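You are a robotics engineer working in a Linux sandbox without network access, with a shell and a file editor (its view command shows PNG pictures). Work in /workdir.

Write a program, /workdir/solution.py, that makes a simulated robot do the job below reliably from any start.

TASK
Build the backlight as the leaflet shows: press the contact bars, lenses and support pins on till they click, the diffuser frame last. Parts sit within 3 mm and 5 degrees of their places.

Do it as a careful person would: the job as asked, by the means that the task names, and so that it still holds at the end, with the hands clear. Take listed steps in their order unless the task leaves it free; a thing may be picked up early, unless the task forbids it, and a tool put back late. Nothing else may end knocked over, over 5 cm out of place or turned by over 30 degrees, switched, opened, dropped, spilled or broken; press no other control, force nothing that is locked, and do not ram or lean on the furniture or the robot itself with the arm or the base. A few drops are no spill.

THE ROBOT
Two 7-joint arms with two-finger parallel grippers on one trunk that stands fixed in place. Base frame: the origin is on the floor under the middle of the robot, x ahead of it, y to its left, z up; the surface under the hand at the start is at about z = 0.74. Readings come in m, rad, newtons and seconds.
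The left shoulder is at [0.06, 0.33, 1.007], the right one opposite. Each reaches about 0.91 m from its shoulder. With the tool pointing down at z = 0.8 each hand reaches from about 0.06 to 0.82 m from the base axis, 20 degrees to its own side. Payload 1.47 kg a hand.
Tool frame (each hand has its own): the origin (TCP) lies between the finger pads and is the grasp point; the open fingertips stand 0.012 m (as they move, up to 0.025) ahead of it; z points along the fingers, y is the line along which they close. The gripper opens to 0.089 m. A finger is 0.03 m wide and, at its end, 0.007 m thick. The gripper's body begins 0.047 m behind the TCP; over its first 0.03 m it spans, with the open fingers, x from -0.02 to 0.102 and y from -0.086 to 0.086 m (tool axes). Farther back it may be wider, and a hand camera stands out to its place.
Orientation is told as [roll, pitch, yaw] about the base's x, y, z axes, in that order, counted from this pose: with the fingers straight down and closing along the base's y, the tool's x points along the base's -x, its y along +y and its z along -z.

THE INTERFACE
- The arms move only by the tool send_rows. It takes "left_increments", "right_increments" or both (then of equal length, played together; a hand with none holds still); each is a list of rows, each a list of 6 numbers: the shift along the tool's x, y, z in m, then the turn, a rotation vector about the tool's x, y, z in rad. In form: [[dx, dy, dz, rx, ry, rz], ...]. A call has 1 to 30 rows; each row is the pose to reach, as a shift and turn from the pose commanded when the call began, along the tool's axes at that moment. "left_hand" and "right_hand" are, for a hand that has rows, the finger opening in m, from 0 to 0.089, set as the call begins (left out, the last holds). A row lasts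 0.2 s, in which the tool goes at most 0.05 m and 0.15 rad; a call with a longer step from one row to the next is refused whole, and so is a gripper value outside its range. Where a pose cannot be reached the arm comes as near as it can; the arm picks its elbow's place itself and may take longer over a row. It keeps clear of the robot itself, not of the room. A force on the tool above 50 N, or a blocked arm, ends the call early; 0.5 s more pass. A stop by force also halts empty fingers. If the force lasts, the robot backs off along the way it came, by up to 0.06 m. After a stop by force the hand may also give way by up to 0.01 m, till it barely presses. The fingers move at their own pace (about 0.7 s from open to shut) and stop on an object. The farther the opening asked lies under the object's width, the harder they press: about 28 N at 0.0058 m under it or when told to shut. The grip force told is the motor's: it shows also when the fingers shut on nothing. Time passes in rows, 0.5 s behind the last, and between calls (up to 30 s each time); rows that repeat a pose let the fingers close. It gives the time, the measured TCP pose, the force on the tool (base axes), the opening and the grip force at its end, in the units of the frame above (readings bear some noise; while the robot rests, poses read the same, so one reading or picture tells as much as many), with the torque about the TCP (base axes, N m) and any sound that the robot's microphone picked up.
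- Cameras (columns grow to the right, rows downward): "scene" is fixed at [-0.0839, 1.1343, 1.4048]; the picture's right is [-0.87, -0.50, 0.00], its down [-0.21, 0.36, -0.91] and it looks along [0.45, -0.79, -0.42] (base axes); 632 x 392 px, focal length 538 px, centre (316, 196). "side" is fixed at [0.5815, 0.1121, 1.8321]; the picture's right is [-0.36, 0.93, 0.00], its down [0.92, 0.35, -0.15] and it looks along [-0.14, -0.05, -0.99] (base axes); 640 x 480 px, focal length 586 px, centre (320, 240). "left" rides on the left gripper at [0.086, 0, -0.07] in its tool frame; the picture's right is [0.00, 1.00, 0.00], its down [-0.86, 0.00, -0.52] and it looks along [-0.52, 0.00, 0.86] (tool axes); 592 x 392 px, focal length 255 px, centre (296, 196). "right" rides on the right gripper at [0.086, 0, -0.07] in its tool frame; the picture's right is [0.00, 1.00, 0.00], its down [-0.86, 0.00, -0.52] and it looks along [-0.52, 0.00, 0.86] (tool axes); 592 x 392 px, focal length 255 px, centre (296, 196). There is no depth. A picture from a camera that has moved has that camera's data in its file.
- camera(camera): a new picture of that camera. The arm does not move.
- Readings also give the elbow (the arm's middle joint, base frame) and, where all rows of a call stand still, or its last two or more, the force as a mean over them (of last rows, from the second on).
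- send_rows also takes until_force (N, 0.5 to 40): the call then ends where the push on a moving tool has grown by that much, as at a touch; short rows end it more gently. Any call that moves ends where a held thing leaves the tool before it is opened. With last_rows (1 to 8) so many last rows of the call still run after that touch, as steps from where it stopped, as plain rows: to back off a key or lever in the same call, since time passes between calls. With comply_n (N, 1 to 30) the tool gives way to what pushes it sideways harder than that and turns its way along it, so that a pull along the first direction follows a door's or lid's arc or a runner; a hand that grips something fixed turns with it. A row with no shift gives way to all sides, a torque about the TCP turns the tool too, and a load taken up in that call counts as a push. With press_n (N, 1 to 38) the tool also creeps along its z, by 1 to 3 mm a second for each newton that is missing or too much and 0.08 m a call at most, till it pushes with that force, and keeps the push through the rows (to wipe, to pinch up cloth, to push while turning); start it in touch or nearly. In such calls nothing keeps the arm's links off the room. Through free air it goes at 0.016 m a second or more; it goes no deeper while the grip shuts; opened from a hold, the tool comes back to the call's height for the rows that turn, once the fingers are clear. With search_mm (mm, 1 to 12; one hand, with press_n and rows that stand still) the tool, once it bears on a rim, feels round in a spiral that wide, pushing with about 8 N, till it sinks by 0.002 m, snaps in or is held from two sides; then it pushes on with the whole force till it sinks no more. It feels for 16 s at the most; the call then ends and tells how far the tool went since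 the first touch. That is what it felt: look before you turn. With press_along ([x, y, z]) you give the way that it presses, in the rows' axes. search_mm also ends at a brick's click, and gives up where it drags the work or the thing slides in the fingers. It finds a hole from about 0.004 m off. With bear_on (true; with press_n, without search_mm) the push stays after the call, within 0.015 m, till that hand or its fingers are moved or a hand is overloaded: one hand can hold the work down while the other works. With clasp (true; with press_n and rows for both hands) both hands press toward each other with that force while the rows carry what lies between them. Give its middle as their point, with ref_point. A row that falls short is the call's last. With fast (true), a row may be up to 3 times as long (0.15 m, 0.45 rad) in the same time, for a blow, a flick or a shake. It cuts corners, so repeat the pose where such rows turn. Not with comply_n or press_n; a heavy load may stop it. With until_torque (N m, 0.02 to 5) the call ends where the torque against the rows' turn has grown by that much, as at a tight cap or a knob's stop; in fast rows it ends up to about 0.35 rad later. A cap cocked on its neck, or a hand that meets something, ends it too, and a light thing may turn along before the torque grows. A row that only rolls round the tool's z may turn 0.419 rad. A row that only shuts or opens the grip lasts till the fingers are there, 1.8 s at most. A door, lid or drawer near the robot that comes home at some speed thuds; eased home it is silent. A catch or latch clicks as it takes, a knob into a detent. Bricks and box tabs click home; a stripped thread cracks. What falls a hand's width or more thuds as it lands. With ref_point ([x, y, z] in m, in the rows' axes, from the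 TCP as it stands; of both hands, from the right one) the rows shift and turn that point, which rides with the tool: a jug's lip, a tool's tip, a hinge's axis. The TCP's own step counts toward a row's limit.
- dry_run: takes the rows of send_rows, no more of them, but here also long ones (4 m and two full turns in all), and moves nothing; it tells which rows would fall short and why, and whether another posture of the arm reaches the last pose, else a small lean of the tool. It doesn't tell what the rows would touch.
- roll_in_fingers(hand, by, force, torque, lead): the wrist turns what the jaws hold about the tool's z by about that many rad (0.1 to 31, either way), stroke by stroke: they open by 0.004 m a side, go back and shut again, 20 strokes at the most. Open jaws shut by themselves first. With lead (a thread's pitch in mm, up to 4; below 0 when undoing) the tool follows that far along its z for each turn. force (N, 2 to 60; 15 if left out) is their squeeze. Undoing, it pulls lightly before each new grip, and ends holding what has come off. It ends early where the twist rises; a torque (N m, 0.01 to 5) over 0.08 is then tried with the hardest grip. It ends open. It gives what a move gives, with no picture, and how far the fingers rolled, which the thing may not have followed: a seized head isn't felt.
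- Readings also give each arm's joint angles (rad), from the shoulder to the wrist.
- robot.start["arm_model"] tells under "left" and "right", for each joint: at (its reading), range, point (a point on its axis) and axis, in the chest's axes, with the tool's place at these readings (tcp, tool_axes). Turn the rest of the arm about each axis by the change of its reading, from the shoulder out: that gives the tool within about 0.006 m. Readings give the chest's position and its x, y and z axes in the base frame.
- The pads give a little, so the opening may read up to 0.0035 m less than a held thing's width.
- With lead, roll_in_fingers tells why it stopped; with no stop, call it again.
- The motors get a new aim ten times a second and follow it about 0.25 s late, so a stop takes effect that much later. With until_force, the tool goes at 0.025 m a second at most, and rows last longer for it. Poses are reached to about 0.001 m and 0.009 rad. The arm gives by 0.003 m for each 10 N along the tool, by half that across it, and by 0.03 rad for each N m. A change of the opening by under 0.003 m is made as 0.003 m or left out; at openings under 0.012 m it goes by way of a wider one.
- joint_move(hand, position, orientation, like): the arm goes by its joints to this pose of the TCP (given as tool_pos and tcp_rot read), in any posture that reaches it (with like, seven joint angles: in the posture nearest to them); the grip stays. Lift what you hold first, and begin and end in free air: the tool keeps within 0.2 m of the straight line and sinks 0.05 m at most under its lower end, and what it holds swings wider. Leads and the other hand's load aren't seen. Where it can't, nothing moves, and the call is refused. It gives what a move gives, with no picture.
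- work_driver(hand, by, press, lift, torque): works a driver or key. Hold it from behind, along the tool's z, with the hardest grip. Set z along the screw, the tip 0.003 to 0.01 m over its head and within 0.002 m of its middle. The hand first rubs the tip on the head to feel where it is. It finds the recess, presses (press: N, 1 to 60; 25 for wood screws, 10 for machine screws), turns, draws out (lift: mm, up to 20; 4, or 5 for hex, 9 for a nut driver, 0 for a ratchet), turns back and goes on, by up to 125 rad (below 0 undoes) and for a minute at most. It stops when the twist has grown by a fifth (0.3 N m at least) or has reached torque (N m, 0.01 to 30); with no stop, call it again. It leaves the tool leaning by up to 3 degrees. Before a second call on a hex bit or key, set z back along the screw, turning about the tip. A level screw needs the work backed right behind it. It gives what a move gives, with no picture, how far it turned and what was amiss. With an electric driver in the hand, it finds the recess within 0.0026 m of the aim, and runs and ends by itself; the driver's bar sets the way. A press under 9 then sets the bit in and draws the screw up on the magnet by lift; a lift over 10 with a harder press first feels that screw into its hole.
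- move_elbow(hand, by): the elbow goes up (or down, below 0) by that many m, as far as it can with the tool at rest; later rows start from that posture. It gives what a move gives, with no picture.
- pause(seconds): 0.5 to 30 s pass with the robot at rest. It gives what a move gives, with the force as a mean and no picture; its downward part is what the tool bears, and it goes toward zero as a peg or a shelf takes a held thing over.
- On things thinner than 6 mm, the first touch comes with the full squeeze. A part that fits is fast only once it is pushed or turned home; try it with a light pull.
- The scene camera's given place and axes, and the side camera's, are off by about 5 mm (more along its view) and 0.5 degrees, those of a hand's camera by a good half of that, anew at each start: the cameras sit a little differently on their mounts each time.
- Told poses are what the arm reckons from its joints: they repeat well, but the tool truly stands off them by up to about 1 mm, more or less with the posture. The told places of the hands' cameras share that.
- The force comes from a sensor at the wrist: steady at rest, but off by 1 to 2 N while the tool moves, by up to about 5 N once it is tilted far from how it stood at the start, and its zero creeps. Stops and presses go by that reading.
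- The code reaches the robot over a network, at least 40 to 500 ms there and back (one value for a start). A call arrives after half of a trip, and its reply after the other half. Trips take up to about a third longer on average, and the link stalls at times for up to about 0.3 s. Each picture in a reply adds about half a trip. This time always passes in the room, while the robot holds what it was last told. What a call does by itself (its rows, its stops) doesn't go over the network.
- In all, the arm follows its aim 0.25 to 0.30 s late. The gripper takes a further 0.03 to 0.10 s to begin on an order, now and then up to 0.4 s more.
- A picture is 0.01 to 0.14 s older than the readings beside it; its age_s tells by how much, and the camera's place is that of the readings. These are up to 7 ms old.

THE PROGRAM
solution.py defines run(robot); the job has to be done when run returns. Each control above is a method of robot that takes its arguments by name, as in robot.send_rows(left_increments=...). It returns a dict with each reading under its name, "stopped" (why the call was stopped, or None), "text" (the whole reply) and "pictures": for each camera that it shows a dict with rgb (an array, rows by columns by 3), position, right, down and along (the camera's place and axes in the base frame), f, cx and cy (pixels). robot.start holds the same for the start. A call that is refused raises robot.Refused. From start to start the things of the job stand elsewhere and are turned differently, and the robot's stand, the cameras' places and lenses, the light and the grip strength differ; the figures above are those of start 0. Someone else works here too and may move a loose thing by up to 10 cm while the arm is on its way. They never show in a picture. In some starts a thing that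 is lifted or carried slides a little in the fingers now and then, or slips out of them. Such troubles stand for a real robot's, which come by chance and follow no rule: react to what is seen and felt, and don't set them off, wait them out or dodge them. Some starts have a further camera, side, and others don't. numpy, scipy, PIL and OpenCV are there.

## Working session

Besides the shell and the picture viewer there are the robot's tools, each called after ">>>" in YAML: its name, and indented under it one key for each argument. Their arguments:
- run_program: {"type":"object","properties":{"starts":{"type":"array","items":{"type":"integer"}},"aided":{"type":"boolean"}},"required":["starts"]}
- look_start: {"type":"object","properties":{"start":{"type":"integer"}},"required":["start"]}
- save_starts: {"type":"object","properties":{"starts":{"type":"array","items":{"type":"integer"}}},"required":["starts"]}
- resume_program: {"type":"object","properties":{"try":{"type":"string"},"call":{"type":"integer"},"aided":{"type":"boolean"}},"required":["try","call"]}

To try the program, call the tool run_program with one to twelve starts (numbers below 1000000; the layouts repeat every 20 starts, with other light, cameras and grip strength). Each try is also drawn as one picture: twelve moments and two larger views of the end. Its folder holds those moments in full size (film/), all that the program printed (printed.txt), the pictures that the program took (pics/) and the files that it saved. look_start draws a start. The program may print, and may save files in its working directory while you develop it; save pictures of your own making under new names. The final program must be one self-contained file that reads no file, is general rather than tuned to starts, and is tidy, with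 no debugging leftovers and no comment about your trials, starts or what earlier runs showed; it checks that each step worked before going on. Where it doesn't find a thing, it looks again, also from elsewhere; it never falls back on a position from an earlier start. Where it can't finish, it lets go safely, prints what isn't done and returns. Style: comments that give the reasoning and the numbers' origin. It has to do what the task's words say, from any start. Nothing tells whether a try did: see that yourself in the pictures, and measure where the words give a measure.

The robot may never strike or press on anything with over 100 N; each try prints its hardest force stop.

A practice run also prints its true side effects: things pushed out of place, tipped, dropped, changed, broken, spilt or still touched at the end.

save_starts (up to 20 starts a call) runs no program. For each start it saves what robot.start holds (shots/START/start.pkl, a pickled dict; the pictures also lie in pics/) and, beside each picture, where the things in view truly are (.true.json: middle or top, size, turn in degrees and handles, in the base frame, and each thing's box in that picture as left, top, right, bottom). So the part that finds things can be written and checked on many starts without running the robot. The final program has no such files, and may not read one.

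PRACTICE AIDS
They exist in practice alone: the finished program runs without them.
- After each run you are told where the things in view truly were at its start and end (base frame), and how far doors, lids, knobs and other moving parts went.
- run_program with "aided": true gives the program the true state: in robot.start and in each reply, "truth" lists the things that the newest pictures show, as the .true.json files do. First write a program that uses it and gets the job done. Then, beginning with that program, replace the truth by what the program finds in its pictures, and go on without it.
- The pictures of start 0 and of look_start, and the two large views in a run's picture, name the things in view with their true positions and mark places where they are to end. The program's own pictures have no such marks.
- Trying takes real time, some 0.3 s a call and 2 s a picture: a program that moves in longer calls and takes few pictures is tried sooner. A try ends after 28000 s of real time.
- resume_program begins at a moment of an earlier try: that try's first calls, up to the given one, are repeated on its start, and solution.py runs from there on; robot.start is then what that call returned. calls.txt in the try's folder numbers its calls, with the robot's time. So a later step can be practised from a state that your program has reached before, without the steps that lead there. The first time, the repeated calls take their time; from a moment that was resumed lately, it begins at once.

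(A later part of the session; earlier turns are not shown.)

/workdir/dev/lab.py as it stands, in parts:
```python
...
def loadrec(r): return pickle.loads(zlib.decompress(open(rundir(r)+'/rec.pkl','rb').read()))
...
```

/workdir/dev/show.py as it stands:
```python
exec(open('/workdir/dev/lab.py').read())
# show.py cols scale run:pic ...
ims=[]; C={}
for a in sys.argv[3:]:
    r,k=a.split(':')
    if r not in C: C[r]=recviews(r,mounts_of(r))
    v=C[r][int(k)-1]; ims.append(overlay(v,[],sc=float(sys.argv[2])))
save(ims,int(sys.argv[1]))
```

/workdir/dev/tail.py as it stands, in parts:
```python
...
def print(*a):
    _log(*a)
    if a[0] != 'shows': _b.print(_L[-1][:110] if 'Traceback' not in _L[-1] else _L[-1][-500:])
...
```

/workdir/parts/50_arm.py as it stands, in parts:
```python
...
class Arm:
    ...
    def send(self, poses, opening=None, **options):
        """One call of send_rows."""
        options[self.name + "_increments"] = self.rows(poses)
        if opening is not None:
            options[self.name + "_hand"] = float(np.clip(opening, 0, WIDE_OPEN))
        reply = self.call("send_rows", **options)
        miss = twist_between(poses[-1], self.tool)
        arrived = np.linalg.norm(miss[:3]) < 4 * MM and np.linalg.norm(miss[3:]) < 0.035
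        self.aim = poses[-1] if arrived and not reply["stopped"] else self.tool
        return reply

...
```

View /workdir/runs/030_start211/film.png

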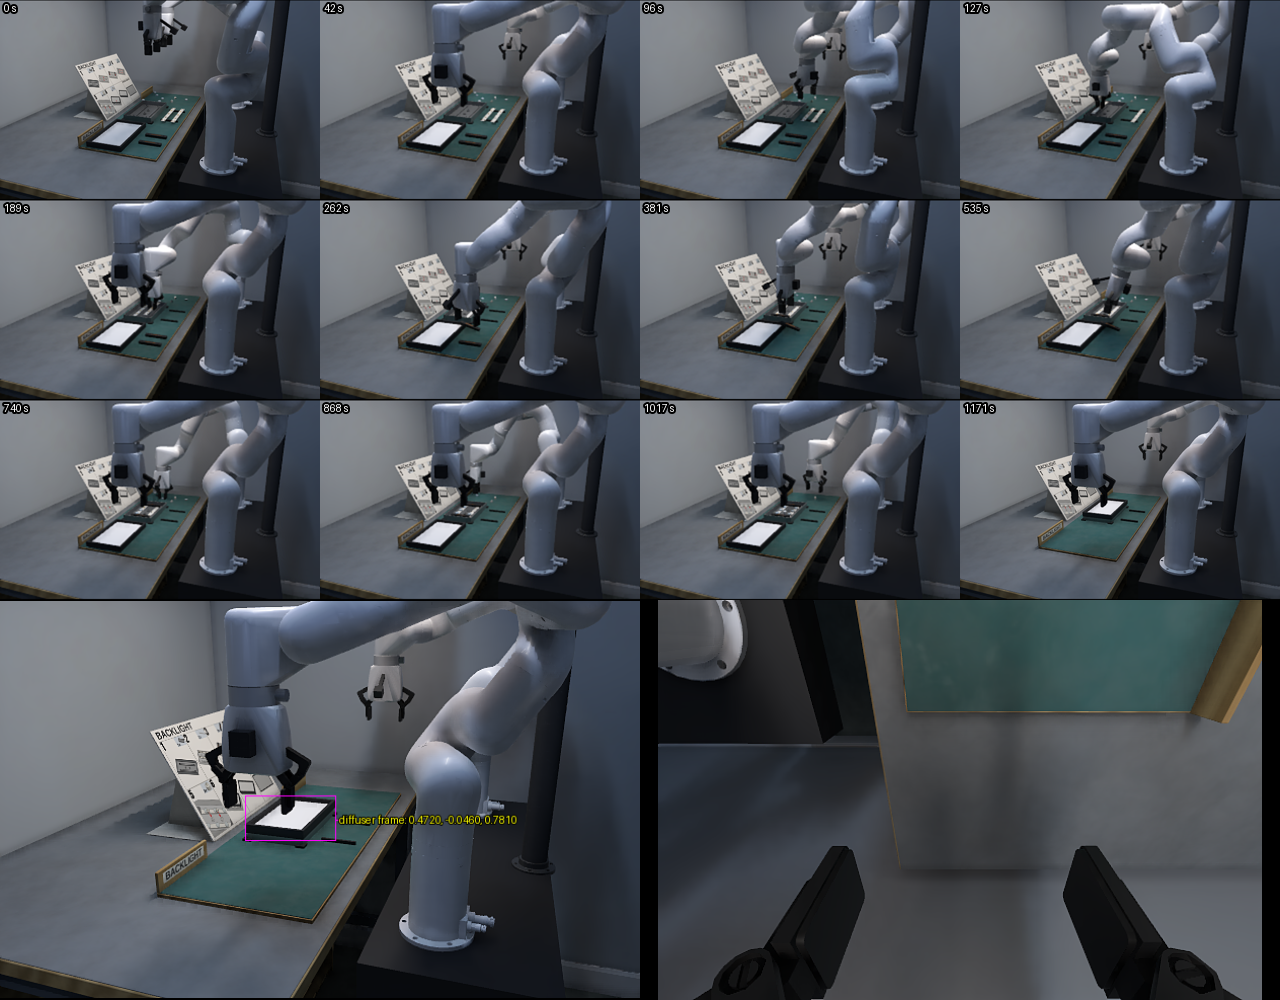

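>>> run_program:
  starts: [201,203,204,206,207,209,210,212,214,215,217,218]
  aided: true

```text
start 201: the program ran to its end; ended at 1156 s after 641 calls; force stops 0; side effects: none; picture: runs/031_start201/film.png
truly, at the start (base frame, m): led strip middle [0.306, 0.005, 0.761], turned -90.0 degrees; led strip middle [0.354, 0.005, 0.761], turned -90.0 degrees; led lens middle [0.473, -0.195, 0.754], turned -90.0 degrees; led lens middle [0.473, -0.25, 0.754], turned -90.0 degrees; led lens middle [0.6, -0.276, 0.744], turned 52.0 degrees; led lens middle [0.352, -0.152, 0.754], turned 115.0 degrees; led lens middle [0.578, -0.389, 0.744], turned -131.0 degrees; led lens middle [0.528, -0.305, 0.754], turned -90.0 degrees; support pin middle [0.403, -0.21, 0.759], turned -90.0 degrees; contact bar middle [0.356, 0.399, 0.755], turned -81.0 degrees; support pin middle [0.314, -0.274, 0.757], turned 68.0 degrees; contact bar middle [0.329, 0.232, 0.755], turned 98.0 degrees; diffuser frame middle [0.504, 0.341, 0.761], turned -91.0 degrees; backlight work board middle [0.428, 0.025, 0.766], turned -90.0 degrees; backlight pan middle [0.473, 0.005, 0.764], turned -90.0 degrees; backlight leaflet middle [0.726, 0.032, 0.873], turned -87.0 degrees
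truly, at the end (base frame, m): led strip middle [0.439, 0.004, 0.762], turned -90.0 degrees; led strip middle [0.505, 0.004, 0.762], turned -90.0 degrees; led lens middle [0.505, 0.004, 0.766], turned -75.0 degrees; led lens middle [0.505, 0.052, 0.766], turned -60.0 degrees; led lens middle [0.439, 0.004, 0.766], turned 83.0 degrees; led lens middle [0.505, -0.044, 0.766], turned 115.0 degrees; led lens middle [0.439, 0.052, 0.766], turned -86.0 degrees; led lens middle [0.439, -0.044, 0.766], turned -46.0 degrees; support pin middle [0.472, 0.028, 0.769], turned -90.0 degrees; contact bar middle [0.472, -0.079, 0.767], turned -90.0 degrees; contact bar middle [0.472, 0.087, 0.767], turned 90.0 degrees; diffuser frame middle [0.472, 0.004, 0.781], turned -90.0 degrees
[182 p34 338s] Setback: the lens is no longer where it was.
[272 p42 477s] Setback: no grip fits the lens where it lies.
[455 p73 826s] Setback: the fingers closed to 0.0 mm on the lens.
[641 p99 1156s] The backlight is built.

start 203: the program ran to its end; ended at 938 s after 458 calls; force stops 0; side effects: none; picture: runs/031_start203/film.png
truly, at the start (base frame, m): led strip middle [0.306, -0.095, 0.761], turned -90.0 degrees; led strip middle [0.354, -0.095, 0.761], turned -90.0 degrees; led lens middle [0.473, -0.295, 0.754], turned -90.0 degrees; led lens middle [0.473, -0.35, 0.754], turned -90.0 degrees; led lens middle [0.563, -0.351, 0.754], turned 89.0 degrees; led lens middle [0.317, -0.316, 0.754], turned 131.0 degrees; led lens middle [0.563, -0.469, 0.754], turned -27.0 degrees; led lens middle [0.528, -0.405, 0.754], turned -90.0 degrees; support pin middle [0.403, -0.31, 0.759], turned -90.0 degrees; contact bar middle [0.33, 0.225, 0.755], turned -90.0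 degrees; support pin middle [0.434, -0.338, 0.757], turned 39.0 degrees; contact bar middle [0.33, 0.155, 0.755], turned -90.0 degrees; diffuser frame middle [0.483, 0.193, 0.761], turned -90.0 degrees; backlight work board middle [0.428, -0.075, 0.766], turned -90.0 degrees; backlight pan middle [0.473, -0.095, 0.764], turned -90.0 degrees; backlight leaflet middle [0.737, -0.059, 0.873], turned -84.0 degrees
truly, at the end (base frame, m): led strip middle [0.44, -0.096, 0.762], turned -90.0 degrees; led strip middle [0.506, -0.096, 0.762], turned -90.0 degrees; led lens middle [0.506, -0.048, 0.766], turned -60.0 degrees; led lens middle [0.506, -0.144, 0.766], turned -60.0 degrees; led lens middle [0.506, -0.096, 0.766], turned 118.0 degrees; led lens middle [0.44, -0.096, 0.766], turned 161.0 degrees; led lens middle [0.44, -0.048, 0.766], turned -60.0 degrees; support pin middle [0.473, -0.12, 0.769], turned -89.0 degrees; contact bar middle [0.473, -0.179, 0.767], turned -90.0 degrees; support pin middle [0.473, -0.072, 0.769], turned -86.0 degrees; contact bar middle [0.473, -0.013, 0.767], turned -90.0 degrees; diffuser frame middle [0.473, -0.096, 0.781], turned -90.0 degrees; backlight pan middle [0.473, -0.096, 0.764], turned -90.0 degrees; backlight work board middle [0.428, -0.075, 0.766], turned -90.0 degrees
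[458 p67 938s] The backlight is built.

start 204: the program ran to its end; ended at 966 s after 565 calls; force stops 0; side effects: none; picture: runs/031_start204/film.png
truly, at the start (base frame, m): led strip middle [0.306, -0.045, 0.761], turned -90.0 degrees; led strip middle [0.354, -0.045, 0.761], turned -90.0 degrees; led lens middle [0.473, -0.245, 0.754], turned -90.0 degrees; led lens middle [0.473, -0.3, 0.754], turned -90.0 degrees; led lens middle [0.569, -0.413, 0.754], turned -175.0 degrees; led lens middle [0.479, -0.193, 0.754], turned -107.0 degrees; led lens middle [0.561, -0.304, 0.754], turned -84.0 degrees; led lens middle [0.528, -0.355, 0.754], turned -90.0 degrees; support pin middle [0.403, -0.26, 0.759], turned -90.0 degrees; contact bar middle [0.33, 0.275, 0.755], turned -90.0 degrees; support pin middle [0.28, -0.282, 0.757], turned -176.0 degrees; contact bar middle [0.33, 0.205, 0.755], turned -90.0 degrees; diffuser frame middle [0.483, 0.243, 0.761], turned -90.0 degrees; backlight work board middle [0.428, -0.025, 0.766], turned -90.0 degrees; backlight pan middle [0.473, -0.045, 0.764], turned -90.0 degrees; backlight leaflet middle [0.741, 0.048, 0.873], turned -81.0 degrees
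truly, at the end (base frame, m): led strip middle [0.439, -0.046, 0.762], turned -90.0 degrees; led strip middle [0.505, -0.046, 0.762], turned -90.0 degrees; led lens middle [0.505, 0.002, 0.766], turned -60.0 degrees; led lens middle [0.505, -0.046, 0.766], turned -59.0 degrees; led lens middle [0.439, -0.046, 0.766], turned -159.0 degrees; led lens middle [0.439, 0.002, 0.766], turned 6.0 degrees; led lens middle [0.439, -0.094, 0.766], turned -60.0 degrees; support pin middle [0.472, -0.022, 0.769], turned -90.0 degrees; contact bar middle [0.472, -0.129, 0.767], turned -90.0 degrees; support pin middle [0.472, -0.07, 0.769], turned 62.0 degrees; contact bar middle [0.472, 0.037, 0.767], turned -90.0 degrees; diffuser frame middle [0.472, -0.046, 0.781], turned -90.0 degrees
[429 p64 722s] Setback: the left arm was stopped in row 13 (left hand): the held thing left the tool; the comm
[432 p64 726s] Setback: the left arm was stopped: stopped (left hand): the held thing left the tool; the comma
[449 p68 763s] Setback: no grip fits the support pin where it lies.
[521 p79 895s] Setback: the diffuser frame is no longer where it was.
[565 p85 966s] The backlight is built.

start 206: the program ran to its end; ended at 878 s after 472 calls; force stops 0; side effects: none; picture: runs/031_start206/film.png
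truly, at the start (base frame, m): led strip middle [0.456, -0.145, 0.761], turned -90.0 degrees; led strip middle [0.504, -0.145, 0.761], turned -90.0 degrees; led lens middle [0.623, -0.345, 0.754], turned -90.0 degrees; led lens middle [0.623, -0.4, 0.754], turned -90.0 degrees; led lens middle [0.751, -0.525, 0.744], turned -76.0 degrees; led lens middle [0.65, -0.308, 0.754], turned 144.0 degrees; led lens middle [0.752, -0.461, 0.744], turned -32.0 degrees; led lens middle [0.678, -0.455, 0.754], turned -90.0 degrees; support pin middle [0.553, -0.36, 0.759], turned -90.0 degrees; contact bar middle [0.48, 0.175, 0.755], turned -90.0 degrees; support pin middle [0.709, -0.44, 0.757], turned -161.0 degrees; contact bar middle [0.48, 0.105, 0.755], turned -90.0 degrees; diffuser frame middle [0.633, 0.143, 0.761], turned -90.0 degrees; backlight work board middle [0.578, -0.125, 0.766], turned -90.0 degrees; backlight pan middle [0.623, -0.145, 0.764], turned -90.0 degrees
truly, at the end (base frame, m): led strip middle [0.589, -0.146, 0.762], turned -90.0 degrees; led strip middle [0.655, -0.145, 0.762], turned -90.0 degrees; led lens middle [0.655, -0.097, 0.766], turned -60.0 degrees; led lens middle [0.589, -0.194, 0.766], turned -75.0 degrees; led lens middle [0.589, -0.098, 0.766], turned -75.0 degrees; led lens middle [0.655, -0.145, 0.766], turned 159.0 degrees; led lens middle [0.589, -0.146, 0.766], turned -2.0 degrees; led lens middle [0.655, -0.193, 0.766], turned -72.0 degrees; support pin middle [0.623, -0.122, 0.769], turned -88.0 degrees; contact bar middle [0.623, -0.229, 0.767], turned -90.0 degrees; support pin middle [0.623, -0.17, 0.769], turned 104.0 degrees; contact bar middle [0.623, -0.063, 0.767], turned -90.0 degrees; diffuser frame middle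 [0.623, -0.146, 0.781], turned -90.0 degrees
[381 p61 703s] Setback: no grip fits the support pin where it lies.
[472 p73 878s] The backlight is built.

start 207: the program ran to its end; ended at 809 s after 469 calls; force stops 0; side effects: none; picture: runs/031_start207/film.png
truly, at the start (base frame, m): led strip middle [0.456, 0.005, 0.761], turned -90.0 degrees; led strip middle [0.504, 0.005, 0.761], turned -90.0 degrees; led lens middle [0.623, -0.195, 0.754], turned -90.0 degrees; led lens middle [0.623, -0.25, 0.754], turned -90.0 degrees; led lens middle [0.714, -0.293, 0.754], turned -101.0 degrees; led lens middle [0.458, -0.22, 0.754], turned 95.0 degrees; led lens middle [0.462, -0.257, 0.754], turned 27.0 degrees; led lens middle [0.678, -0.305, 0.754], turned -90.0 degrees; support pin middle [0.553, -0.21, 0.759], turned -90.0 degrees; contact bar middle [0.48, 0.325, 0.755], turned -90.0 degrees; support pin middle [0.503, -0.28, 0.757], turned -63.0 degrees; contact bar middle [0.481, 0.224, 0.755], turned -91.0 degrees; diffuser frame middle [0.633, 0.293, 0.761], turned -90.0 degrees; backlight work board middle [0.578, 0.025, 0.766], turned -90.0 degrees; backlight pan middle [0.623, 0.005, 0.764], turned -90.0 degrees; backlight leaflet middle [0.871, 0.081, 0.873], turned -95.0 degrees
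truly, at the end (base frame, m): led strip middle [0.589, 0.004, 0.762], turned -90.0 degrees; led strip middle [0.655, 0.004, 0.762], turned -90.0 degrees; led lens middle [0.655, 0.052, 0.766], turned -75.0 degrees; led lens middle [0.655, 0.004, 0.766], turned -75.0 degrees; led lens middle [0.655, -0.044, 0.766], turned -132.0 degrees; led lens middle [0.589, 0.004, 0.766], turned 110.0 degrees; led lens middle [0.589, -0.044, 0.766], turned 43.0 degrees; led lens middle [0.589, 0.052, 0.766], turned -61.0 degrees; support pin middle [0.623, -0.02, 0.769], turned -90.0 degrees; contact bar middle [0.623, -0.079, 0.767], turned -90.0 degrees; support pin middle [0.623, 0.028, 0.769], turned -172.0 degrees; contact bar middle [0.623, 0.087, 0.767], turned -90.0 degrees; diffuser frame middle [0.623, 0.004, 0.781], turned -90.0 degrees
[214 p38 377s] Setback: the lens is no longer where it was.
[469 p72 809s] The backlight is built.

start 209: the program ran to its end; ended at 1135 s after 657 calls; force stops 0; side effects: none; picture: runs/031_start209/film.png
truly, at the start (base frame, m): led strip middle [0.406, 0.005, 0.761], turned -90.0 degrees; led strip middle [0.454, 0.005, 0.761], turned -90.0 degrees; led lens middle [0.573, -0.195, 0.754], turned -90.0 degrees; led lens middle [0.573, -0.25, 0.754], turned -90.0 degrees; led lens middle [0.573, -0.305, 0.754], turned -90.0 degrees; led lens middle [0.715, -0.103, 0.744], turned 176.0 degrees; led lens middle [0.66, -0.253, 0.754], turned -11.0 degrees; led lens middle [0.628, -0.305, 0.754], turned -90.0 degrees; support pin middle [0.503, -0.21, 0.759], turned -90.0 degrees; contact bar middle [0.424, 0.399, 0.755], turned -100.0 degrees; support pin middle [0.399, -0.283, 0.757], turned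 -152.0 degrees; contact bar middle [0.43, 0.255, 0.755], turned -90.0 degrees; diffuser frame middle [0.583, 0.293, 0.761], turned -90.0 degrees; backlight pan middle [0.573, 0.005, 0.764], turned -90.0 degrees; backlight work board middle [0.528, 0.025, 0.766], turned -90.0 degrees
truly, at the end (base frame, m): led strip middle [0.541, 0.004, 0.762], turned -90.0 degrees; led strip middle [0.607, 0.004, 0.762], turned -90.0 degrees; led lens middle [0.607, 0.004, 0.766], turned -75.0 degrees; led lens middle [0.541, 0.052, 0.766], turned -60.0 degrees; led lens middle [0.541, 0.004, 0.766], turned -82.0 degrees; led lens middle [0.606, 0.052, 0.766], turned -80.0 degrees; led lens middle [0.541, -0.044, 0.766], turned -101.0 degrees; led lens middle [0.607, -0.044, 0.766], turned -69.0 degrees; support pin middle [0.573, 0.028, 0.769], turned -90.0 degrees; contact bar middle [0.574, -0.079, 0.767], turned -90.0 degrees; support pin middle [0.574, -0.02, 0.769], turned 76.0 degrees; contact bar middle [0.573, 0.087, 0.767], turned -89.0 degrees; diffuser frame middle [0.574, 0.004, 0.781], turned -90.0 degrees
[400 p64 692s] Setback: no grip fits the support pin where it lies.
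[465 p78 821s] Setback: the fingers closed to 2.7 mm on the support pin.
[657 p106 1135s] The backlight is built.

start 210: the program ran to its end; ended at 862 s after 430 calls; force stops 0; side effects: none; picture: runs/031_start210/film.png
truly, at the start (base frame, m): led strip middle [0.306, -0.095, 0.761], turned -90.0 degrees; led strip middle [0.354, -0.095, 0.761], turned -90.0 degrees; led lens middle [0.473, -0.295, 0.754], turned -90.0 degrees; led lens middle [0.473, -0.35, 0.754], turned -90.0 degrees; led lens middle [0.341, -0.389, 0.754], turned -138.0 degrees; led lens middle [0.437, -0.289, 0.754], turned -34.0 degrees; led lens middle [0.564, -0.375, 0.754], turned 180.0 degrees; led lens middle [0.528, -0.405, 0.754], turned -90.0 degrees; support pin middle [0.403, -0.31, 0.759], turned -90.0 degrees; contact bar middle [0.33, 0.225, 0.755], turned -90.0 degrees; support pin middle [0.403, -0.38, 0.759], turned -90.0 degrees; contact bar middle [0.33, 0.155, 0.755], turned -90.0 degrees; diffuser frame middle [0.483, 0.193, 0.761], turned -90.0 degrees; backlight work board middle [0.428, -0.075, 0.766], turned -90.0 degrees; backlight pan middle [0.473, -0.095, 0.764], turned -90.0 degrees; backlight leaflet middle [0.739, -0.012, 0.873], turned -81.0 degrees
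truly, at the end (base frame, m): led strip middle [0.441, -0.096, 0.762], turned -90.0 degrees; led strip middle [0.507, -0.096, 0.762], turned -90.0 degrees; led lens middle [0.507, -0.048, 0.766], turned -60.0 degrees; led lens middle [0.507, -0.144, 0.766], turned -60.0 degrees; led lens middle [0.441, -0.144, 0.766], turned -108.0 degrees; led lens middle [0.507, -0.096, 0.766], turned -18.0 degrees; led lens middle [0.441, -0.096, 0.766], turned 173.0 degrees; led lens middle [0.441, -0.048, 0.766], turned -60.0 degrees; support pin middle [0.474, -0.072, 0.769], turned -90.0 degrees; contact bar middle [0.474, -0.179, 0.767], turned -90.0 degrees; support pin middle [0.474, -0.12, 0.769], turned -31.0 degrees; contact bar middle [0.474, -0.013, 0.767], turned -90.0 degrees; diffuser frame middle [0.474, -0.096, 0.781], turned -90.0 degrees; backlight pan middle [0.474, -0.096, 0.764], turned -90.0 degrees; backlight work board middle [0.428, -0.075, 0.766], turned -90.0 degrees
[430 p64 862s] The backlight is built.

start 212: the program ran to its end; ended at 1320 s after 602 calls; force stops 0; side effects: none; picture: runs/031_start212/film.png
truly, at the start (base frame, m): led strip middle [0.356, -0.045, 0.761], turned -90.0 degrees; led strip middle [0.404, -0.045, 0.761], turned -90.0 degrees; led lens middle [0.523, -0.245, 0.754], turned -90.0 degrees; led lens middle [0.523, -0.3, 0.754], turned -90.0 degrees; led lens middle [0.615, -0.35, 0.754], turned -28.0 degrees; led lens middle [0.451, -0.205, 0.754], turned -86.0 degrees; led lens middle [0.607, -0.451, 0.744], turned -29.0 degrees; led lens middle [0.578, -0.355, 0.754], turned -90.0 degrees; support pin middle [0.453, -0.26, 0.759], turned -90.0 degrees; contact bar middle [0.38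, 0.275, 0.755], turned -90.0 degrees; support pin middle [0.648, -0.276, 0.747], turned -101.0 degrees; contact bar middle [0.38, 0.205, 0.755], turned -90.0 degrees; diffuser frame middle [0.533, 0.243, 0.761], turned -90.0 degrees; backlight work board middle [0.478, -0.025, 0.766], turned -90.0 degrees; backlight pan middle [0.523, -0.045, 0.764], turned -90.0 degrees; backlight leaflet middle [0.789, 0.043, 0.873], turned -93.0 degrees
truly, at the end (base frame, m): led strip middle [0.484, -0.052, 0.762], turned -90.0 degrees; led strip middle [0.55, -0.051, 0.762], turned -90.0 degrees; led lens middle [0.549, -0.003, 0.766], turned -60.0 degrees; led lens middle [0.55, -0.051, 0.766], turned -59.0 degrees; led lens middle [0.484, -0.004, 0.766], turned 0.0 degrees; led lens middle [0.484, -0.052, 0.766], turned -71.0 degrees; led lens middle [0.484, -0.1, 0.766], turned -18.0 degrees; led lens middle [0.55, -0.099, 0.766], turned -90.0 degrees; support pin middle [0.517, -0.027, 0.769], turned -89.0 degrees; contact bar middle [0.518, -0.134, 0.767], turned -90.0 degrees; support pin middle [0.517, -0.075, 0.769], turned -111.0 degrees; contact bar middle [0.517, 0.032, 0.767], turned -90.0 degrees; diffuser frame middle [0.517, -0.051, 0.781], turned -90.0 degrees
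[251 p42 562s] Setback: the right arm was stopped in row 14 (right hand): the held thing left the tool; the co
[602 p91 1320s] The backlight is built.

start 214: the program ran to its end; ended at 1192 s after 624 calls; force stops 0; side effects: none; picture: runs/031_start214/film.png
truly, at the start (base frame, m): led strip middle [0.306, -0.145, 0.761], turned -90.0 degrees; led strip middle [0.354, -0.145, 0.761], turned -90.0 degrees; led lens middle [0.473, -0.345, 0.754], turned -90.0 degrees; led lens middle [0.473, -0.4, 0.754], turned -90.0 degrees; led lens middle [0.601, -0.461, 0.744], turned -176.0 degrees; led lens middle [0.274, -0.306, 0.754], turned 57.0 degrees; led lens middle [0.324, -0.426, 0.754], turned 57.0 degrees; led lens middle [0.528, -0.455, 0.754], turned -90.0 degrees; support pin middle [0.403, -0.36, 0.759], turned -90.0 degrees; contact bar middle [0.33, 0.175, 0.755], turned -90.0 degrees; support pin middle [0.403, -0.43, 0.759], turned -90.0 degrees; contact bar middle [0.33, 0.105, 0.755], turned -90.0 degrees; diffuser frame middle [0.483, 0.143, 0.761], turned -90.0 degrees; backlight pan middle [0.473, -0.145, 0.764], turned -90.0 degrees; backlight work board middle [0.428, -0.125, 0.766], turned -90.0 degrees; backlight leaflet middle [0.741, -0.122, 0.873], turned -91.0 degrees
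truly, at the end (base frame, m): led strip middle [0.44, -0.145, 0.762], turned -90.0 degrees; led strip middle [0.506, -0.145, 0.762], turned -90.0 degrees; led lens middle [0.506, -0.097, 0.766], turned -44.0 degrees; led lens middle [0.506, -0.145, 0.766], turned -60.0 degrees; led lens middle [0.44, -0.193, 0.766], turned -147.0 degrees; led lens middle [0.44, -0.145, 0.766], turned 73.0 degrees; led lens middle [0.506, -0.193, 0.766], turned 87.0 degrees; led lens middle [0.44, -0.097, 0.766], turned -49.0 degrees; support pin middle [0.473, -0.12, 0.769], turned -32.0 degrees; contact bar middle [0.473, -0.227, 0.767], turned -90.0 degrees; support pin middle [0.473, -0.168, 0.769], turned -22.0 degrees; contact bar middle [0.473, -0.061, 0.767], turned -90.0 degrees; diffuser frame middle [0.473, -0.144, 0.781], turned -90.0 degrees; backlight pan middle [0.473, -0.144, 0.764], turned -90.0 degrees; backlight work board middle [0.428, -0.125, 0.766], turned -90.0 degrees
[272 p45 503s] Setback: the right arm was stopped in row 7 (right hand): the held thing left the tool; the com
[302 p51 557s] Setback: the right arm was stopped in row 4 (right hand): the held thing left the tool; the com
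[491 p84 907s] Setback: the right arm was stopped in row 10 (right hand): the held thing left the tool; the co
[551 p93 1060s] Setback: the support pin doesn't go home.
[624 p102 1192s] The backlight is built.

start 215: the program ran to its end; ended at 1012 s after 532 calls; force stops 0; side effects: none; picture: runs/031_start215/film.png
truly, at the start (base frame, m): led strip middle [0.256, -0.045, 0.761], turned -90.0 degrees; led strip middle [0.304, -0.045, 0.761], turned -90.0 degrees; led lens middle [0.423, -0.245, 0.754], turned -90.0 degrees; led lens middle [0.423, -0.3, 0.754], turned -90.0 degrees; led lens middle [0.291, -0.345, 0.754], turned 10.0 degrees; led lens middle [0.558, -0.166, 0.744], turned 73.0 degrees; led lens middle [0.519, -0.384, 0.754], turned 91.0 degrees; led lens middle [0.478, -0.355, 0.754], turned -90.0 degrees; support pin middle [0.353, -0.26, 0.759], turned -90.0 degrees; contact bar middle [0.28, 0.275, 0.755], turned -90.0 degrees; support pin middle [0.517, -0.299, 0.757], turned 93.0 degrees; contact bar middle [0.28, 0.205, 0.755], turned -90.0 degrees; diffuser frame middle [0.433, 0.243, 0.761], turned -90.0 degrees; backlight work board middle [0.378, -0.025, 0.766], turned -90.0 degrees; backlight pan middle [0.423, -0.045, 0.764], turned -90.0 degrees; backlight leaflet middle [0.684, 0.052, 0.873], turned -89.0 degrees
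truly, at the end (base frame, m): led strip middle [0.39, -0.045, 0.762], turned -90.0 degrees; led strip middle [0.456, -0.045, 0.762], turned -90.0 degrees; led lens middle [0.456, 0.003, 0.766], turned -60.0 degrees; led lens middle [0.456, -0.045, 0.766], turned -60.0 degrees; led lens middle [0.39, 0.003, 0.766], turned 87.0 degrees; led lens middle [0.39, -0.093, 0.766], turned 134.0 degrees; led lens middle [0.39, -0.045, 0.766], turned 106.0 degrees; led lens middle [0.456, -0.093, 0.766], turned -59.0 degrees; support pin middle [0.423, -0.02, 0.769], turned -90.0 degrees; contact bar middle [0.423, 0.039, 0.767], turned -90.0 degrees; support pin middle [0.424, -0.068, 0.769], turned -75.0 degrees; contact bar middle [0.424, -0.127, 0.767], turned -90.0 degrees; diffuser frame middle [0.423, -0.044, 0.781], turned -90.0 degrees
[101 p22 216s] Setback: the contact bar is no longer where it was.
[532 p80 1012s] The backlight is built.

start 217: the program ran to its end; ended at 1051 s after 577 calls; force stops 0; side effects: none; picture: runs/031_start217/film.png
truly, at the start (base frame, m): led strip middle [0.306, -0.095, 0.761], turned -90.0 degrees; led strip middle [0.354, -0.095, 0.761], turned -90.0 degrees; led lens middle [0.473, -0.295, 0.754], turned -90.0 degrees; led lens middle [0.473, -0.35, 0.754], turned -90.0 degrees; led lens middle [0.571, -0.481, 0.749], turned -157.0 degrees; led lens middle [0.574, -0.214, 0.754], turned 141.0 degrees; led lens middle [0.55, -0.341, 0.754], turned -115.0 degrees; led lens middle [0.528, -0.405, 0.754], turned -90.0 degrees; support pin middle [0.403, -0.31, 0.759], turned -90.0 degrees; contact bar middle [0.33, 0.225, 0.755], turned -90.0 degrees; support pin middle [0.325, -0.336, 0.757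], turned -117.0 degrees; contact bar middle [0.33, 0.155, 0.755], turned -90.0 degrees; diffuser frame middle [0.483, 0.193, 0.761], turned -90.0 degrees; backlight pan middle [0.473, -0.095, 0.764], turned -90.0 degrees; backlight work board middle [0.428, -0.075, 0.766], turned -90.0 degrees; backlight leaflet middle [0.741, -0.12, 0.873], turned -95.0 degrees
truly, at the end (base frame, m): led strip middle [0.439, -0.096, 0.762], turned -90.0 degrees; led strip middle [0.505, -0.096, 0.762], turned -90.0 degrees; led lens middle [0.505, -0.144, 0.766], turned -75.0 degrees; led lens middle [0.439, -0.048, 0.766], turned -60.0 degrees; led lens middle [0.439, -0.144, 0.766], turned -133.0 degrees; led lens middle [0.505, -0.048, 0.766], turned 156.0 degrees; led lens middle [0.505, -0.096, 0.766], turned -85.0 degrees; led lens middle [0.439, -0.096, 0.766], turned -45.0 degrees; support pin middle [0.473, -0.12, 0.769], turned -91.0 degrees; contact bar middle [0.473, -0.179, 0.767], turned -90.0 degrees; contact bar middle [0.473, -0.013, 0.767], turned -90.0 degrees; diffuser frame middle [0.473, -0.096, 0.781], turned -90.0 degrees; backlight pan middle [0.473, -0.096, 0.764], turned -90.0 degrees; backlight work board middle [0.428, -0.075, 0.766], turned -90.0 degrees
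[139 p26 264s] Setback: the contact bar is no longer where it was.
[346 p57 647s] Setback: no grip fits the lens where it lies.
[397 p59 716s] Setback: no grip fits the lens where it lies.
[577 p82 1051s] The backlight is built.

start 218: the program ran to its end; ended at 888 s after 470 calls; force stops 0; side effects: none; picture: runs/031_start218/film.png
truly, at the start (base frame, m): led strip middle [0.456, 0.055, 0.761], turned -90.0 degrees; led strip middle [0.504, 0.055, 0.761], turned -90.0 degrees; led lens middle [0.623, -0.145, 0.754], turned -90.0 degrees; led lens middle [0.623, -0.2, 0.754], turned -90.0 degrees; led lens middle [0.716, -0.251, 0.754], turned 92.0 degrees; led lens middle [0.452, -0.107, 0.754], turned -22.0 degrees; led lens middle [0.678, -0.255, 0.754], turned -90.0 degrees; support pin middle [0.553, -0.16, 0.759], turned -90.0 degrees; contact bar middle [0.48, 0.375, 0.755], turned -90.0 degrees; support pin middle [0.436, -0.193, 0.757], turned 133.0 degrees; contact bar middle [0.48, 0.305, 0.755], turned -90.0 degrees; diffuser frame middle [0.633, 0.343, 0.761], turned -90.0 degrees; backlight work board middle [0.578, 0.075, 0.766], turned -90.0 degrees; backlight pan middle [0.623, 0.055, 0.764], turned -90.0 degrees
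truly, at the end (base frame, m): led strip middle [0.59, 0.054, 0.762], turned -90.0 degrees; led strip middle [0.656, 0.054, 0.762], turned -90.0 degrees; led lens middle [0.656, 0.102, 0.766], turned -105.0 degrees; led lens middle [0.656, 0.054, 0.766], turned -75.0 degrees; led lens middle [0.59, 0.054, 0.766], turned 107.0 degrees; led lens middle [0.656, 0.006, 0.766], turned -23.0 degrees; led lens middle [0.59, 0.102, 0.766], turned -90.0 degrees; support pin middle [0.623, 0.079, 0.769], turned -91.0 degrees; contact bar middle [0.623, -0.028, 0.767], turned -90.0 degrees; support pin middle [0.623, 0.031, 0.769], turned -79.0 degrees; contact bar middle [0.623, 0.138, 0.767], turned -90.0 degrees; diffuser frame middle [0.623, 0.055, 0.781], turned -90.0 degrees
[470 p74 888s] The backlight is built.
```

```bash
cd /workdir; python dev/verify.py 031
```

```text
031_start201 worst 0.5 mm snaps 11 pops 0 thuds 0 searches 0 presses28 0 setbacks 3 refused 0 noplan 1 falsecf 6
031_start203 worst 0.5 mm snaps 11 pops 0 thuds 0 searches 1 presses28 1 setbacks 0 refused 0 noplan 0 falsecf 0
031_start204 worst 1.1 mm snaps 12 pops 1 thuds 0 searches 1 presses28 0 setbacks 4 refused 0 noplan 1 falsecf 0
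031_start206 worst 1.1 mm snaps 11 pops 0 thuds 0 searches 1 presses28 1 setbacks 1 refused 0 noplan 1 falsecf 1
031_start207 worst 0.5 mm snaps 11 pops 0 thuds 0 searches 1 presses28 0 setbacks 1 refused 0 noplan 0 falsecf 0
031_start209 worst 1.1 mm snaps 11 pops 0 thuds 0 searches 2 presses28 2 setbacks 2 refused 0 noplan 1 falsecf 12
031_start210 worst 1.1 mm snaps 11 pops 0 thuds 0 searches 0 presses28 0 setbacks 0 refused 0 noplan 0 falsecf 0
031_start212 worst 1.1 mm snaps 11 pops 0 thuds 0 searches 0 presses28 0 setbacks 1 refused 0 noplan 0 falsecf 1
031_start214 worst 1.1 mm snaps 11 pops 0 thuds 0 searches 3 presses28 0 setbacks 4 refused 0 noplan 0 falsecf 1
031_start215 worst 0.5 mm snaps 11 pops 0 thuds 0 searches 1 presses28 0 setbacks 1 refused 0 noplan 0 falsecf 1
031_start217 worst 0.5 mm snaps 11 pops 0 thuds 0 searches 0 presses28 0 setbacks 3 refused 0 noplan 2 falsecf 0
031_start218 worst 0.5 mm snaps 11 pops 0 thuds 0 searches 0 presses28 0 setbacks 0 refused 0 noplan 0 falsecf 1
```

```bash
cd /workdir; f(){ awk -v a=$2 -v b=$3 '{match($0,/ ([0-9]+)s\]/,m); if (m[1]>=a && m[1]<=b) print}' runs/031_start$1/log.txt | grep -v "lower from\|refit True" | sed 's/the commanded pose is now the measured one//; s/TRUE//; s/send_rows//' | cut -c1-${4:-170}; }; echo 204; f 204 705 850; echo 212; grep -E "held" runs/031_start212/log.txt | grep -o "^\[[^]]*\]\| pan \[[^,]*,[^,]*" | tr '\n' ' '
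```

```text
204
[422 p63 711s]   plan left seat [0, 0] open23 grip [311.0, 71.0, 777.0] yaw-270 lean0 release [472.0, -69.0, 787.0] yaw-270 lean0
[425 p64 715s]       touch [311.9, 70.4, 774.7] [0.5, 0.5, 0.2]
[428 p64 719s]   picked [-0.2, 0.0, 26.5, 127.5, -127.0, 0.0] w 0.0136
[429 p64 722s]       stopped in row 13 (left hand): the held thing left the tool;  [440.8, -67.5, 820.2] [0.7, 0.7, -0.1]
[429 p64 722s] Setback: the left arm was stopped in row 13 (left hand): the held thing left the tool; .
[432 p64 726s]     joint_move  stopped (left hand): the held thing left the tool;  [436.4, -60.6, 868.8] [0.0, 0.3, 0.7]
[432 p64 726s] Setback: the left arm was stopped: stopped (left hand): the held thing left the tool; .
[439 p66 738s] confirm pin [400.9, -165.7, 758.9] t118 h19.1 -> pin [400.9, -161.1, 757.4] t90 h90.1 s0.58   lens err[-38.1, -62.8, -8.6] t0 y-60.0
[439 p66 738s]   plan None
[449 p68 763s] confirm pin [398.5, -226.4, 757.3] t90 h-81.5 -> pin [398.3, -227.0, 757.8] t90 h-81.7 s0.85   pin err[-1.0, 0.8, 0.8] t90 y9.0
[449 p68 763s] Setback: no grip fits the support pin where it lies.
[457 p70 780s] confirm pin [398.3, -227.0, 757.8] t90 h-81.7 -> pin [398.7, -227.3, 757.6] t90 h-80.7 s0.82   pin err[-0.7, 0.5, 0.6] t90 y9.0
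[463 p70 803s]   plan left stand [-11, 0] open23 grip [400.0, -238.0, 777.0] yaw-261 lean0 release [341.0, -35.0, 777.0] yaw-240 lean60
[471 p71 813s]   picked [-15.4, 0.0, 20.3, 127.3, -0.0, 127.3] w 0.0136
[478 p71 823s]       touch [340.7, -34.4, 777.4] [0.2, 0.0, 0.2]
[488 p73 838s] confirm pin [346.8, -44.9, 757.8] t30 h-59.7 -> pin [346.2, -41.3, 754.3] t0 h0.0 s0.74   pin err[-0.8, 0.7, -0.5] t0 y59.0
212
[49 p13 130s]  pan [522.4, -44.5 [74 p18 183s]  pan [522.7, -44.2 [102 p23 238s]  pan [523.0, -44.6 [138 p27 306s]  pan [522.4, -43.6 [167 p31 372s]  pan [521.7, -43.9 [195 p35 431s]  pan [521.9, -44.1 [222 p39 493s]  pan [521.8, -43.4 [251 p42 562s] [251 p42 562s] [283 p49 637s]  pan [521.9, -44.0 [312 p53 696s]  pan [521.9, -44.5 [406 p67 914s]  pan [516.9, -49.6 [437 p71 976s]  pan [516.8, -49.6 [550 p86 1208s]  pan [516.9, -50.5 [580 p91 1272s]  pan [516.8, -49.4 [602 p91 1320s] 
```

```bash
cd /workdir; f(){ awk -v a=$2 -v b=$3 '{match($0,/ ([0-9]+)s\]/,m); if (m[1]>=a && m[1]<=b) print}' runs/031_start$1/log.txt | grep -v "lower from\|refit True" | sed 's/the commanded pose is now the measured one//; s/TRUE//; s/send_rows//' | cut -c1-${4:-170}; }; echo 204; grep -B7 -A4 "pop" runs/031_start204/log.txt | grep -v "lower from"| sed 's/TRUE//; s/send_rows//' | cut -c1-190;  echo 212; f 212 715 880 150; echo 214; f 214 1000 1062 200
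```

```text
204
[128 p26 228s]   refit True bar [329.4, 275.3, 755.7] t0 h-90.1   bar err[-0.6, 0.3, 0.7] t0 y-90.0
[134 p26 236s]       touch [331.2, 274.8, 776.2] [0.0, 0.1, 0.2]
[137 p26 240s]   picked [0.9, 0.0, 27.9, -124.2, -124.2, 6.5] w 0.016
[139 p27 244s]   held s0.71 [0.1, -0.0, 28.8, -124.3, -124.4, 6.3]   bar err[-0.7, 1.2, -1.0] t0 y-90.0 pan [472.2, -42.8, 749.8, 0.0, 0.0, 0.2]
[145 p27 252s]       touch [475.2, -126.3, 794.4] [0.0, 0.4, 0.2]
[146 p27 254s]      {'press_n': 21} heard: snap [475.3, -126.7, 789.2] [-1.6, 2.2, 20.8]
[147 p27 256s]      {'press_n': 1} heard: pop [473.3, -125.7, 789.3] [2.6, -3.8, 0.7]
[148 p27 259s]      {'press_n': 12, 'search_mm': 3} the left tool went since the first touch: [0.0006, -0.0006, 0.0004] | heard: snap | stopped in row 10 (left hand): it sank and bears again
[151 p27 263s] SEATED bar [472.6, -125.8, 767.3] t0 h90.2   bar err[-0.4, 2.2, -20.7] t0 y-90.0
[159 p29 272s] confirm lens [472.9, -245.7, 753.6] t0 h0.0 -> lens [472.8, -244.1, 754.6] t0 h0.0 s0.84   lens err[-0.2, 0.9, 0.6] t0 y-90.0
[165 p29 289s]   plan right seat [0, 0] open27 grip [473.0, -244.0, 776.0] yaw-270 lean0 release [505.0, 5.0, 788.0] yaw-240 lean0
212
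[327 p55 725s] confirm pin [453.4, -260.9, 754.4] t0 h0.0 -> pin [453.1, -259.8, 754.8] t0 h0.0 s0.79   pin err[0.1, 0.2, 0.1] t0 y-90.0
[335 p57 745s] confirm pin [503.3, -115.1, 761.2] t128 h-90.0 -> None   lens err[-51.7, -26.4, -7.5] t0 y-90.0
[343 p59 771s] confirm pin [425.6, -105.1, 758.4] t129 h148.6 -> lens [429.8, -108.3, 758.3] t61 h-78.0 s0.55   lens err[-0.2, -2.3, -0.7] t90 y-6.0
[347 p59 783s]   plan right relay [4, 0] open25 grip [426.0, -110.0, 777.0] yaw-150 lean0 release [366.0, -15.0, 779.0] yaw0 lean0
[352 p60 792s]       touch [425.0, -110.5, 775.3] [-0.6, -0.4, -0.1]
[355 p60 797s]   picked [4.5, -2.8, 20.7, -73.2, -100.7, -42.8] w 0.0094
[359 p60 808s]       touch [365.4, -15.4, 784.0] [0.0, -0.4, -0.3]
[360 p60 810s]       touch [365.5, -15.3, 784.0] [-0.1, -0.5, -0.3]
[370 p62 826s] confirm lens [362.2, -14.4, 765.5] t61 h71.8 -> lens [357.9, -14.2, 759.3] t89 h-89.3 s0.65   lens err[-0.1, -0.2, 0.3] t90 y180.0
[374 p62 844s]   plan right stand [-11, -6] open27 grip [358.0, -25.0, 778.0] yaw-269 lean-6 release [358.0, 69.0, 780.0] yaw-120 lean45
[377 p63 850s]       touch [358.5, -25.2, 776.4] [-0.6, -0.5, 0.2]
[380 p63 855s]   picked [-13.8, 0.0, 20.4, -134.5, 0.1, -119.6] w 0.018
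[384 p63 867s]       touch [357.9, 69.1, 778.9] [0.4, 0.0, 0.3]
214
[537 p92 1004s]       touch [471.5, -166.6, 786.3] [0.0, 0.1, -0.4]
[540 p92 1026s]      {'press_n': 12, 'search_mm': 3} the right tool went since the first touch: [0.013, -0.0067, -0.0066] [482.5, -174.8, 778.6] [1.7, 1.1, 2.7]
[543 p93 1029s]   held s0.19 [0.3, 0.0, 26.5, -127.0, -127.6, -0.0]   lens err[-23.9, 17.4, 14.7] t0 y87.0 pan [471.4, -143.9, 749.3, 0.0, 0.0, 0.2]
[546 p93 1034s]       touch [471.5, -167.4, 786.0] [0.0, 0.1, -0.4]
[549 p93 1056s]      {'press_n': 12, 'search_mm': 3} the right tool went since the first touch: [0.0137, -0.0056, -0.0069] [483.1, -175.0, 778.6] [-1.2, -1.8, 5.4]
[551 p93 1060s] Setback: the support pin doesn't go home.
```

```bash
cd /workdir; f(){ awk -v a=$2 -v b=$3 '{match($0,/ ([0-9]+)s\]/,m); if (m[1]>=a && m[1]<=b) print}' runs/031_start$1/log.txt | grep -v "lower from" | sed 's/the commanded pose is now the measured one//; s/TRUE//; s/send_rows//' | cut -c1-${4:-170}; }; f 214 907 1003 165; f 214 1061 1125 165; echo; f 209 680 830 150 | grep -v "touch\|-> None"; echo; f 201 795 830 165
```

```text
[491 p84 907s]       stopped in row 10 (right hand): the held thing left the tool;  [379.3, -288.9, 817.4] [0.2, 0.0, -0.5]
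[491 p84 907s] Setback: the right arm was stopped in row 10 (right hand): the held thing left the tool; .
[496 p85 913s] look_over True pin[380,-310]
[503 p87 924s] confirm pin [379.8, -309.9, 757.4] t128 h140.1 -> pin [382.1, -311.3, 754.7] t0 h0.0 s0.71   pin err[0.1, 0.7, -0.0] t0 y-33.0
[511 p89 941s] confirm pin [382.1, -311.3, 754.7] t0 h0.0 -> pin [381.9, -311.3, 754.4] t0 h0.0 s0.67   pin err[-0.1, 0.7, -0.3] t0 y-33.0
[515 p89 954s]   plan right seat [0, 0] open23 grip [382.0, -311.0, 777.0] yaw-90 lean0 release [472.0, -168.0, 786.0] yaw-90 lean0
[516 p90 954s]   refit True pin [381.8, -311.7, 754.5] t0 h0.0   pin err[-0.2, 0.3, -0.3] t0 y-33.0
[518 p90 958s]       touch [381.5, -311.5, 775.0] [0.1, 0.3, -0.1]
[521 p90 963s]   picked [-0.4, -0.0, 26.5, 127.0, 127.6, 0.0] w 0.0136
[523 p91 966s]   held s0.16 [0.5, 0.1, 26.6, -127.0, -127.6, -0.0]   pin err[2.3, 5.5, -43.0] t29 y-25.0 pan [471.3, -144.1, 749.2, 0.0, 0.0, 0.3]
[525 p91 971s]       touch [471.6, -167.6, 786.4] [0.3, 0.1, -0.1]
[528 p91 993s]      {'press_n': 12, 'search_mm': 3} the right tool went since the first touch: [0.0125, -0.0055, -0.0066] [482.2, -174.4, 778.7] [2.5, 2.3, 2.9]
[531 p92 996s]   held s0.12 [0.5, -0.0, 29.6, 127.0, 127.6, -0.0]   lens err[-25.3, 17.8, 11.8] t0 y87.0 pan [471.3, -143.8, 749.3, 0.0, 0.0, 0.2]
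[554 p93 1068s]       touch [382.5, -311.6, 774.5] [-0.2, 0.1, -0.4]
[564 p95 1080s] confirm pin [382.5, -312.0, 752.5] t0 h0.3 -> pin [382.1, -314.2, 754.2] t0 h0.0 s0.71   pin err[0.1, -0.2, -0.5] t0 y-23.0
[568 p95 1093s]   plan right seat [0, 0] open23 grip [382.0, -314.0, 776.0] yaw-90 lean0 release [471.0, -168.0, 786.0] yaw-90 lean0
[569 p96 1093s]   refit True pin [382.4, -314.3, 754.3] t0 h0.0   pin err[0.4, -0.3, -0.5] t0 y-23.0
[571 p96 1098s]       touch [382.3, -314.1, 775.0] [0.0, 0.3, -0.4]
[574 p96 1102s]   picked [-0.3, 0.0, 26.9, 127.1, 127.5, 0.0] w 0.0141
[576 p97 1106s]   held s0.54 [0.3, 0.1, 26.9, 127.1, 127.5, 0.0]   pin err[-0.3, 0.9, -0.2] t0 y-23.0 pan [471.5, -143.5, 749.2, 0.0, 0.0, 0.2]
[578 p97 1110s]       touch [471.3, -167.4, 787.8] [-0.2, 0.1, -0.2]
[579 p97 1113s]      {'press_n': 21} heard: snap [471.4, -167.4, 786.1] [-1.5, -0.1, 19.6]
[583 p97 1120s] SEATED pin [471.6, -167.5, 763.7] t0 h0.2   pin err[-0.4, 0.5, -20.1] t0 y-23.0

[400 p64 692s] confirm frame [583.1, 284.7, 761.5] t0 h0.0 -> frame [583.2, 293.5, 761.2] t0 h0.1 s0.75   frame err[0.2, 0.5, 0.2] t0 y-90.0
[400 p64 692s] Setback: no grip fits the support pin where it lies.
[413 p67 723s] look_over True frame[583,293]
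[418 p68 732s] look_over True 
[421 p69 736s] look_over True 
[421 p69 736s] look_over False 
[428 p71 748s] look_over False 
[436 p73 766s] look_over False 
[452 p77 797s] confirm pin [647.6, 126.6, 757.4] t90 h179.3 -> pin [645.5, 118.4, 756.9] t90 h179.3 s0.63   lens err[37.2, 66.4, -9.1] t0 y-81.0
[458 p77 810s]   plan left relay [-11, 0] open27 grip [641.0, 107.0, 779.0] yaw-270 lean0 release [423.0, -29.0, 780.0] yaw-180 lean0
[459 p78 810s]   refit True pin [646.8, 115.5, 756.9] t90 h179.3   lens err[38.6, 63.6, -9.1] t0 y-81.0
[465 p78 821s] Setback: the fingers closed to 2.7 mm on the support pin.

[443 p72 806s]     dry_run  left hand would fall short: row 19, 20, 21, 22, 23, 24, 25, 26 (row 19: joint 7 at its end (1 is at the shoulder); short by 0.001  0 None
[449 p72 817s]   plan right relay [1.0, 1.7, -12.0] open27 grip [387.0, -111.0, 786.0] yaw-179 lean-12 release [347.0, -8.0, 786.0] yaw-90 lean-12
[450 p73 817s]   refit True lens [399.2, -110.8, 759.6] t92 h0.6   pin err[-3.8, 99.2, 0.6] t0 y-90.0
[455 p73 826s] Setback: the fingers closed to 0.0 mm on the lens.
```

```bash
cd /workdir; cat > dev/t51.py <<'E'
exec(open('/workdir/dev/lab.py').read())
for r in sorted(glob.glob('/workdir/runs/02[1-9]*')+glob.glob('/workdir/runs/03*')):
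    try: rec=[x for x in loadrec(r) if not isinstance(x[2],str)]
    except Exception: continue
    for k,(n,a,rep) in enumerate(rec):
        m=re.search(r'\((left|right) hand\): the held thing left',rep['text'])
        if m: print(r[-12:],k,n[:5],[x[2].get(m[1]+'_grip_width') for x in rec[k-1:k+3]],end=' | ')
print()
from collections import defaultdict
D=defaultdict(list)
for f in glob.glob('/workdir/runs/02[4-9]*/log.txt')+glob.glob('/workdir/runs/03*/log.txt'):
    sh=None
    for l in open(f):
        m=re.search(r'refit True (\w+)',l)
        if m: sh=m[1]
        m=re.search(r'held s(-?[\d.]+)',l)
        if m: D[sh].append((float(m[1]),f[14:26],l.split(']')[0]))
for k,v in D.items(): v.sort(); print(k,len(v),'median',v[len(v)//2][0],[(a,b[-7:],c.split()[1]) for a,b,c in v[:9]])
E
python dev/t51.py; python dev/show.py 2 1 031_start214:91 031_start214:97
```

```text
024_start105 163 send_ [0.0178, 0.0, 0.0, 0.0] | 024_start105 453 send_ [0.0189, 0.0, 0.0, 0.0] | 024_start105 567 send_ [0.014, 0.0, 0.0, 0.0] | 024_start115 257 send_ [0.0177, 0.0, 0.0, 0.0] | 024_start117 206 send_ [0.018, 0.0, 0.0, 0.0] | 024_start126 75 send_ [0.0179, 0.0, 0.0, 0.0] | 024_start128 136 send_ [0.016, 0.0, 0.0, 0.0] | 024_start138 136 send_ [0.016, 0.0, 0.0, 0.0] | 027_start143 200 send_ [0.016, 0.0, 0.0, 0.0] | 027_start144 64 send_ [0.0179, 0.0, 0.0249, 0.0249] | 030_start208 269 send_ [0.0179, 0.0, 0.0, 0.0] | 030_start211 107 send_ [0.0161, 0.0, 0.0, 0.0] | 030_start213 163 send_ [0.0176, 0.0, 0.0, 0.0] | 031_start204 429 send_ [0.0136, 0.0, 0.0, 0.0] | 031_start204 432 joint [0.0, 0.0, 0.0, 0.0876] | 031_start212 251 send_ [0.018, 0.0, 0.0, 0.0] | 031_start214 272 send_ [0.0179, 0.0, 0.0, 0.0] | 031_start214 302 send_ [0.0179, 0.0, 0.0, 0.0] | 031_start214 491 send_ [0.0136, 0.0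, 0.0, 0.0] | 
strip 94 median 0.81 [(0.31, 'tart144', 'p25'), (0.36, 'tart153', 'p24'), (0.5, 'tart153', 'p23'), (0.65, 'tart144', 'p20'), (0.67, 'tart156', 'p20'), (0.69, 'tart144', 'p16'), (0.7, 'tart153', 'p18'), (0.71, 'tart212', 'p13'), (0.71, 'tart212', 'p18')]
bar 73 median 0.69 [(0.55, 'tart209', 'p27'), (0.57, 'tart205', 'p23'), (0.58, 'tart202', 'p27'), (0.58, 'tart211', 'p51'), (0.59, 'tart147', 'p51'), (0.59, 'tart143', 'p38'), (0.59, 'tart215', 'p30'), (0.6, 'tart147', 'p41'), (0.6, 'tart144', 'p36')]
frame 67 median 0.95 [(0.76, 'tart115', 'p97'), (0.78, 'tart115', 'p98'), (0.78, 'tart115', 'p99'), (0.8, 'tart115', 'p107'), (0.84, 'tart212', 'p91'), (0.85, 'tart217', 'p82'), (0.86, 'tart128', 'p82'), (0.86, 'tart117', 'p14'), (0.88, 'tart115', 'p16')]
lens 177 median 0.69 [(0.3, 'tart214', 'p58'), (0.38, 'tart211', 'p55'), (0.39, 'tart167', 'p92'), (0.4, 'tart115', 'p31'), (0.41, 'tart217', 'p66'), (0.42, 'tart117', 'p44'), (0.42, 'tart215', 'p38'), (0.43, 'tart209', 'p46'), (0.43, 'tart217', 'p51')]
pin 68 median 0.63 [(0.12, 'tart214', 'p92'), (0.16, 'tart214', 'p91'), (0.19, 'tart214', 'p93'), (0.28, 'tart117', 'p77'), (0.31, 'tart117', 'p78'), (0.38, 'tart105', 'p69'), (0.39, 'tart105', 'p68'), (0.4, 'tart217', 'p73'), (0.41, 'tart105', 'p67')]
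```

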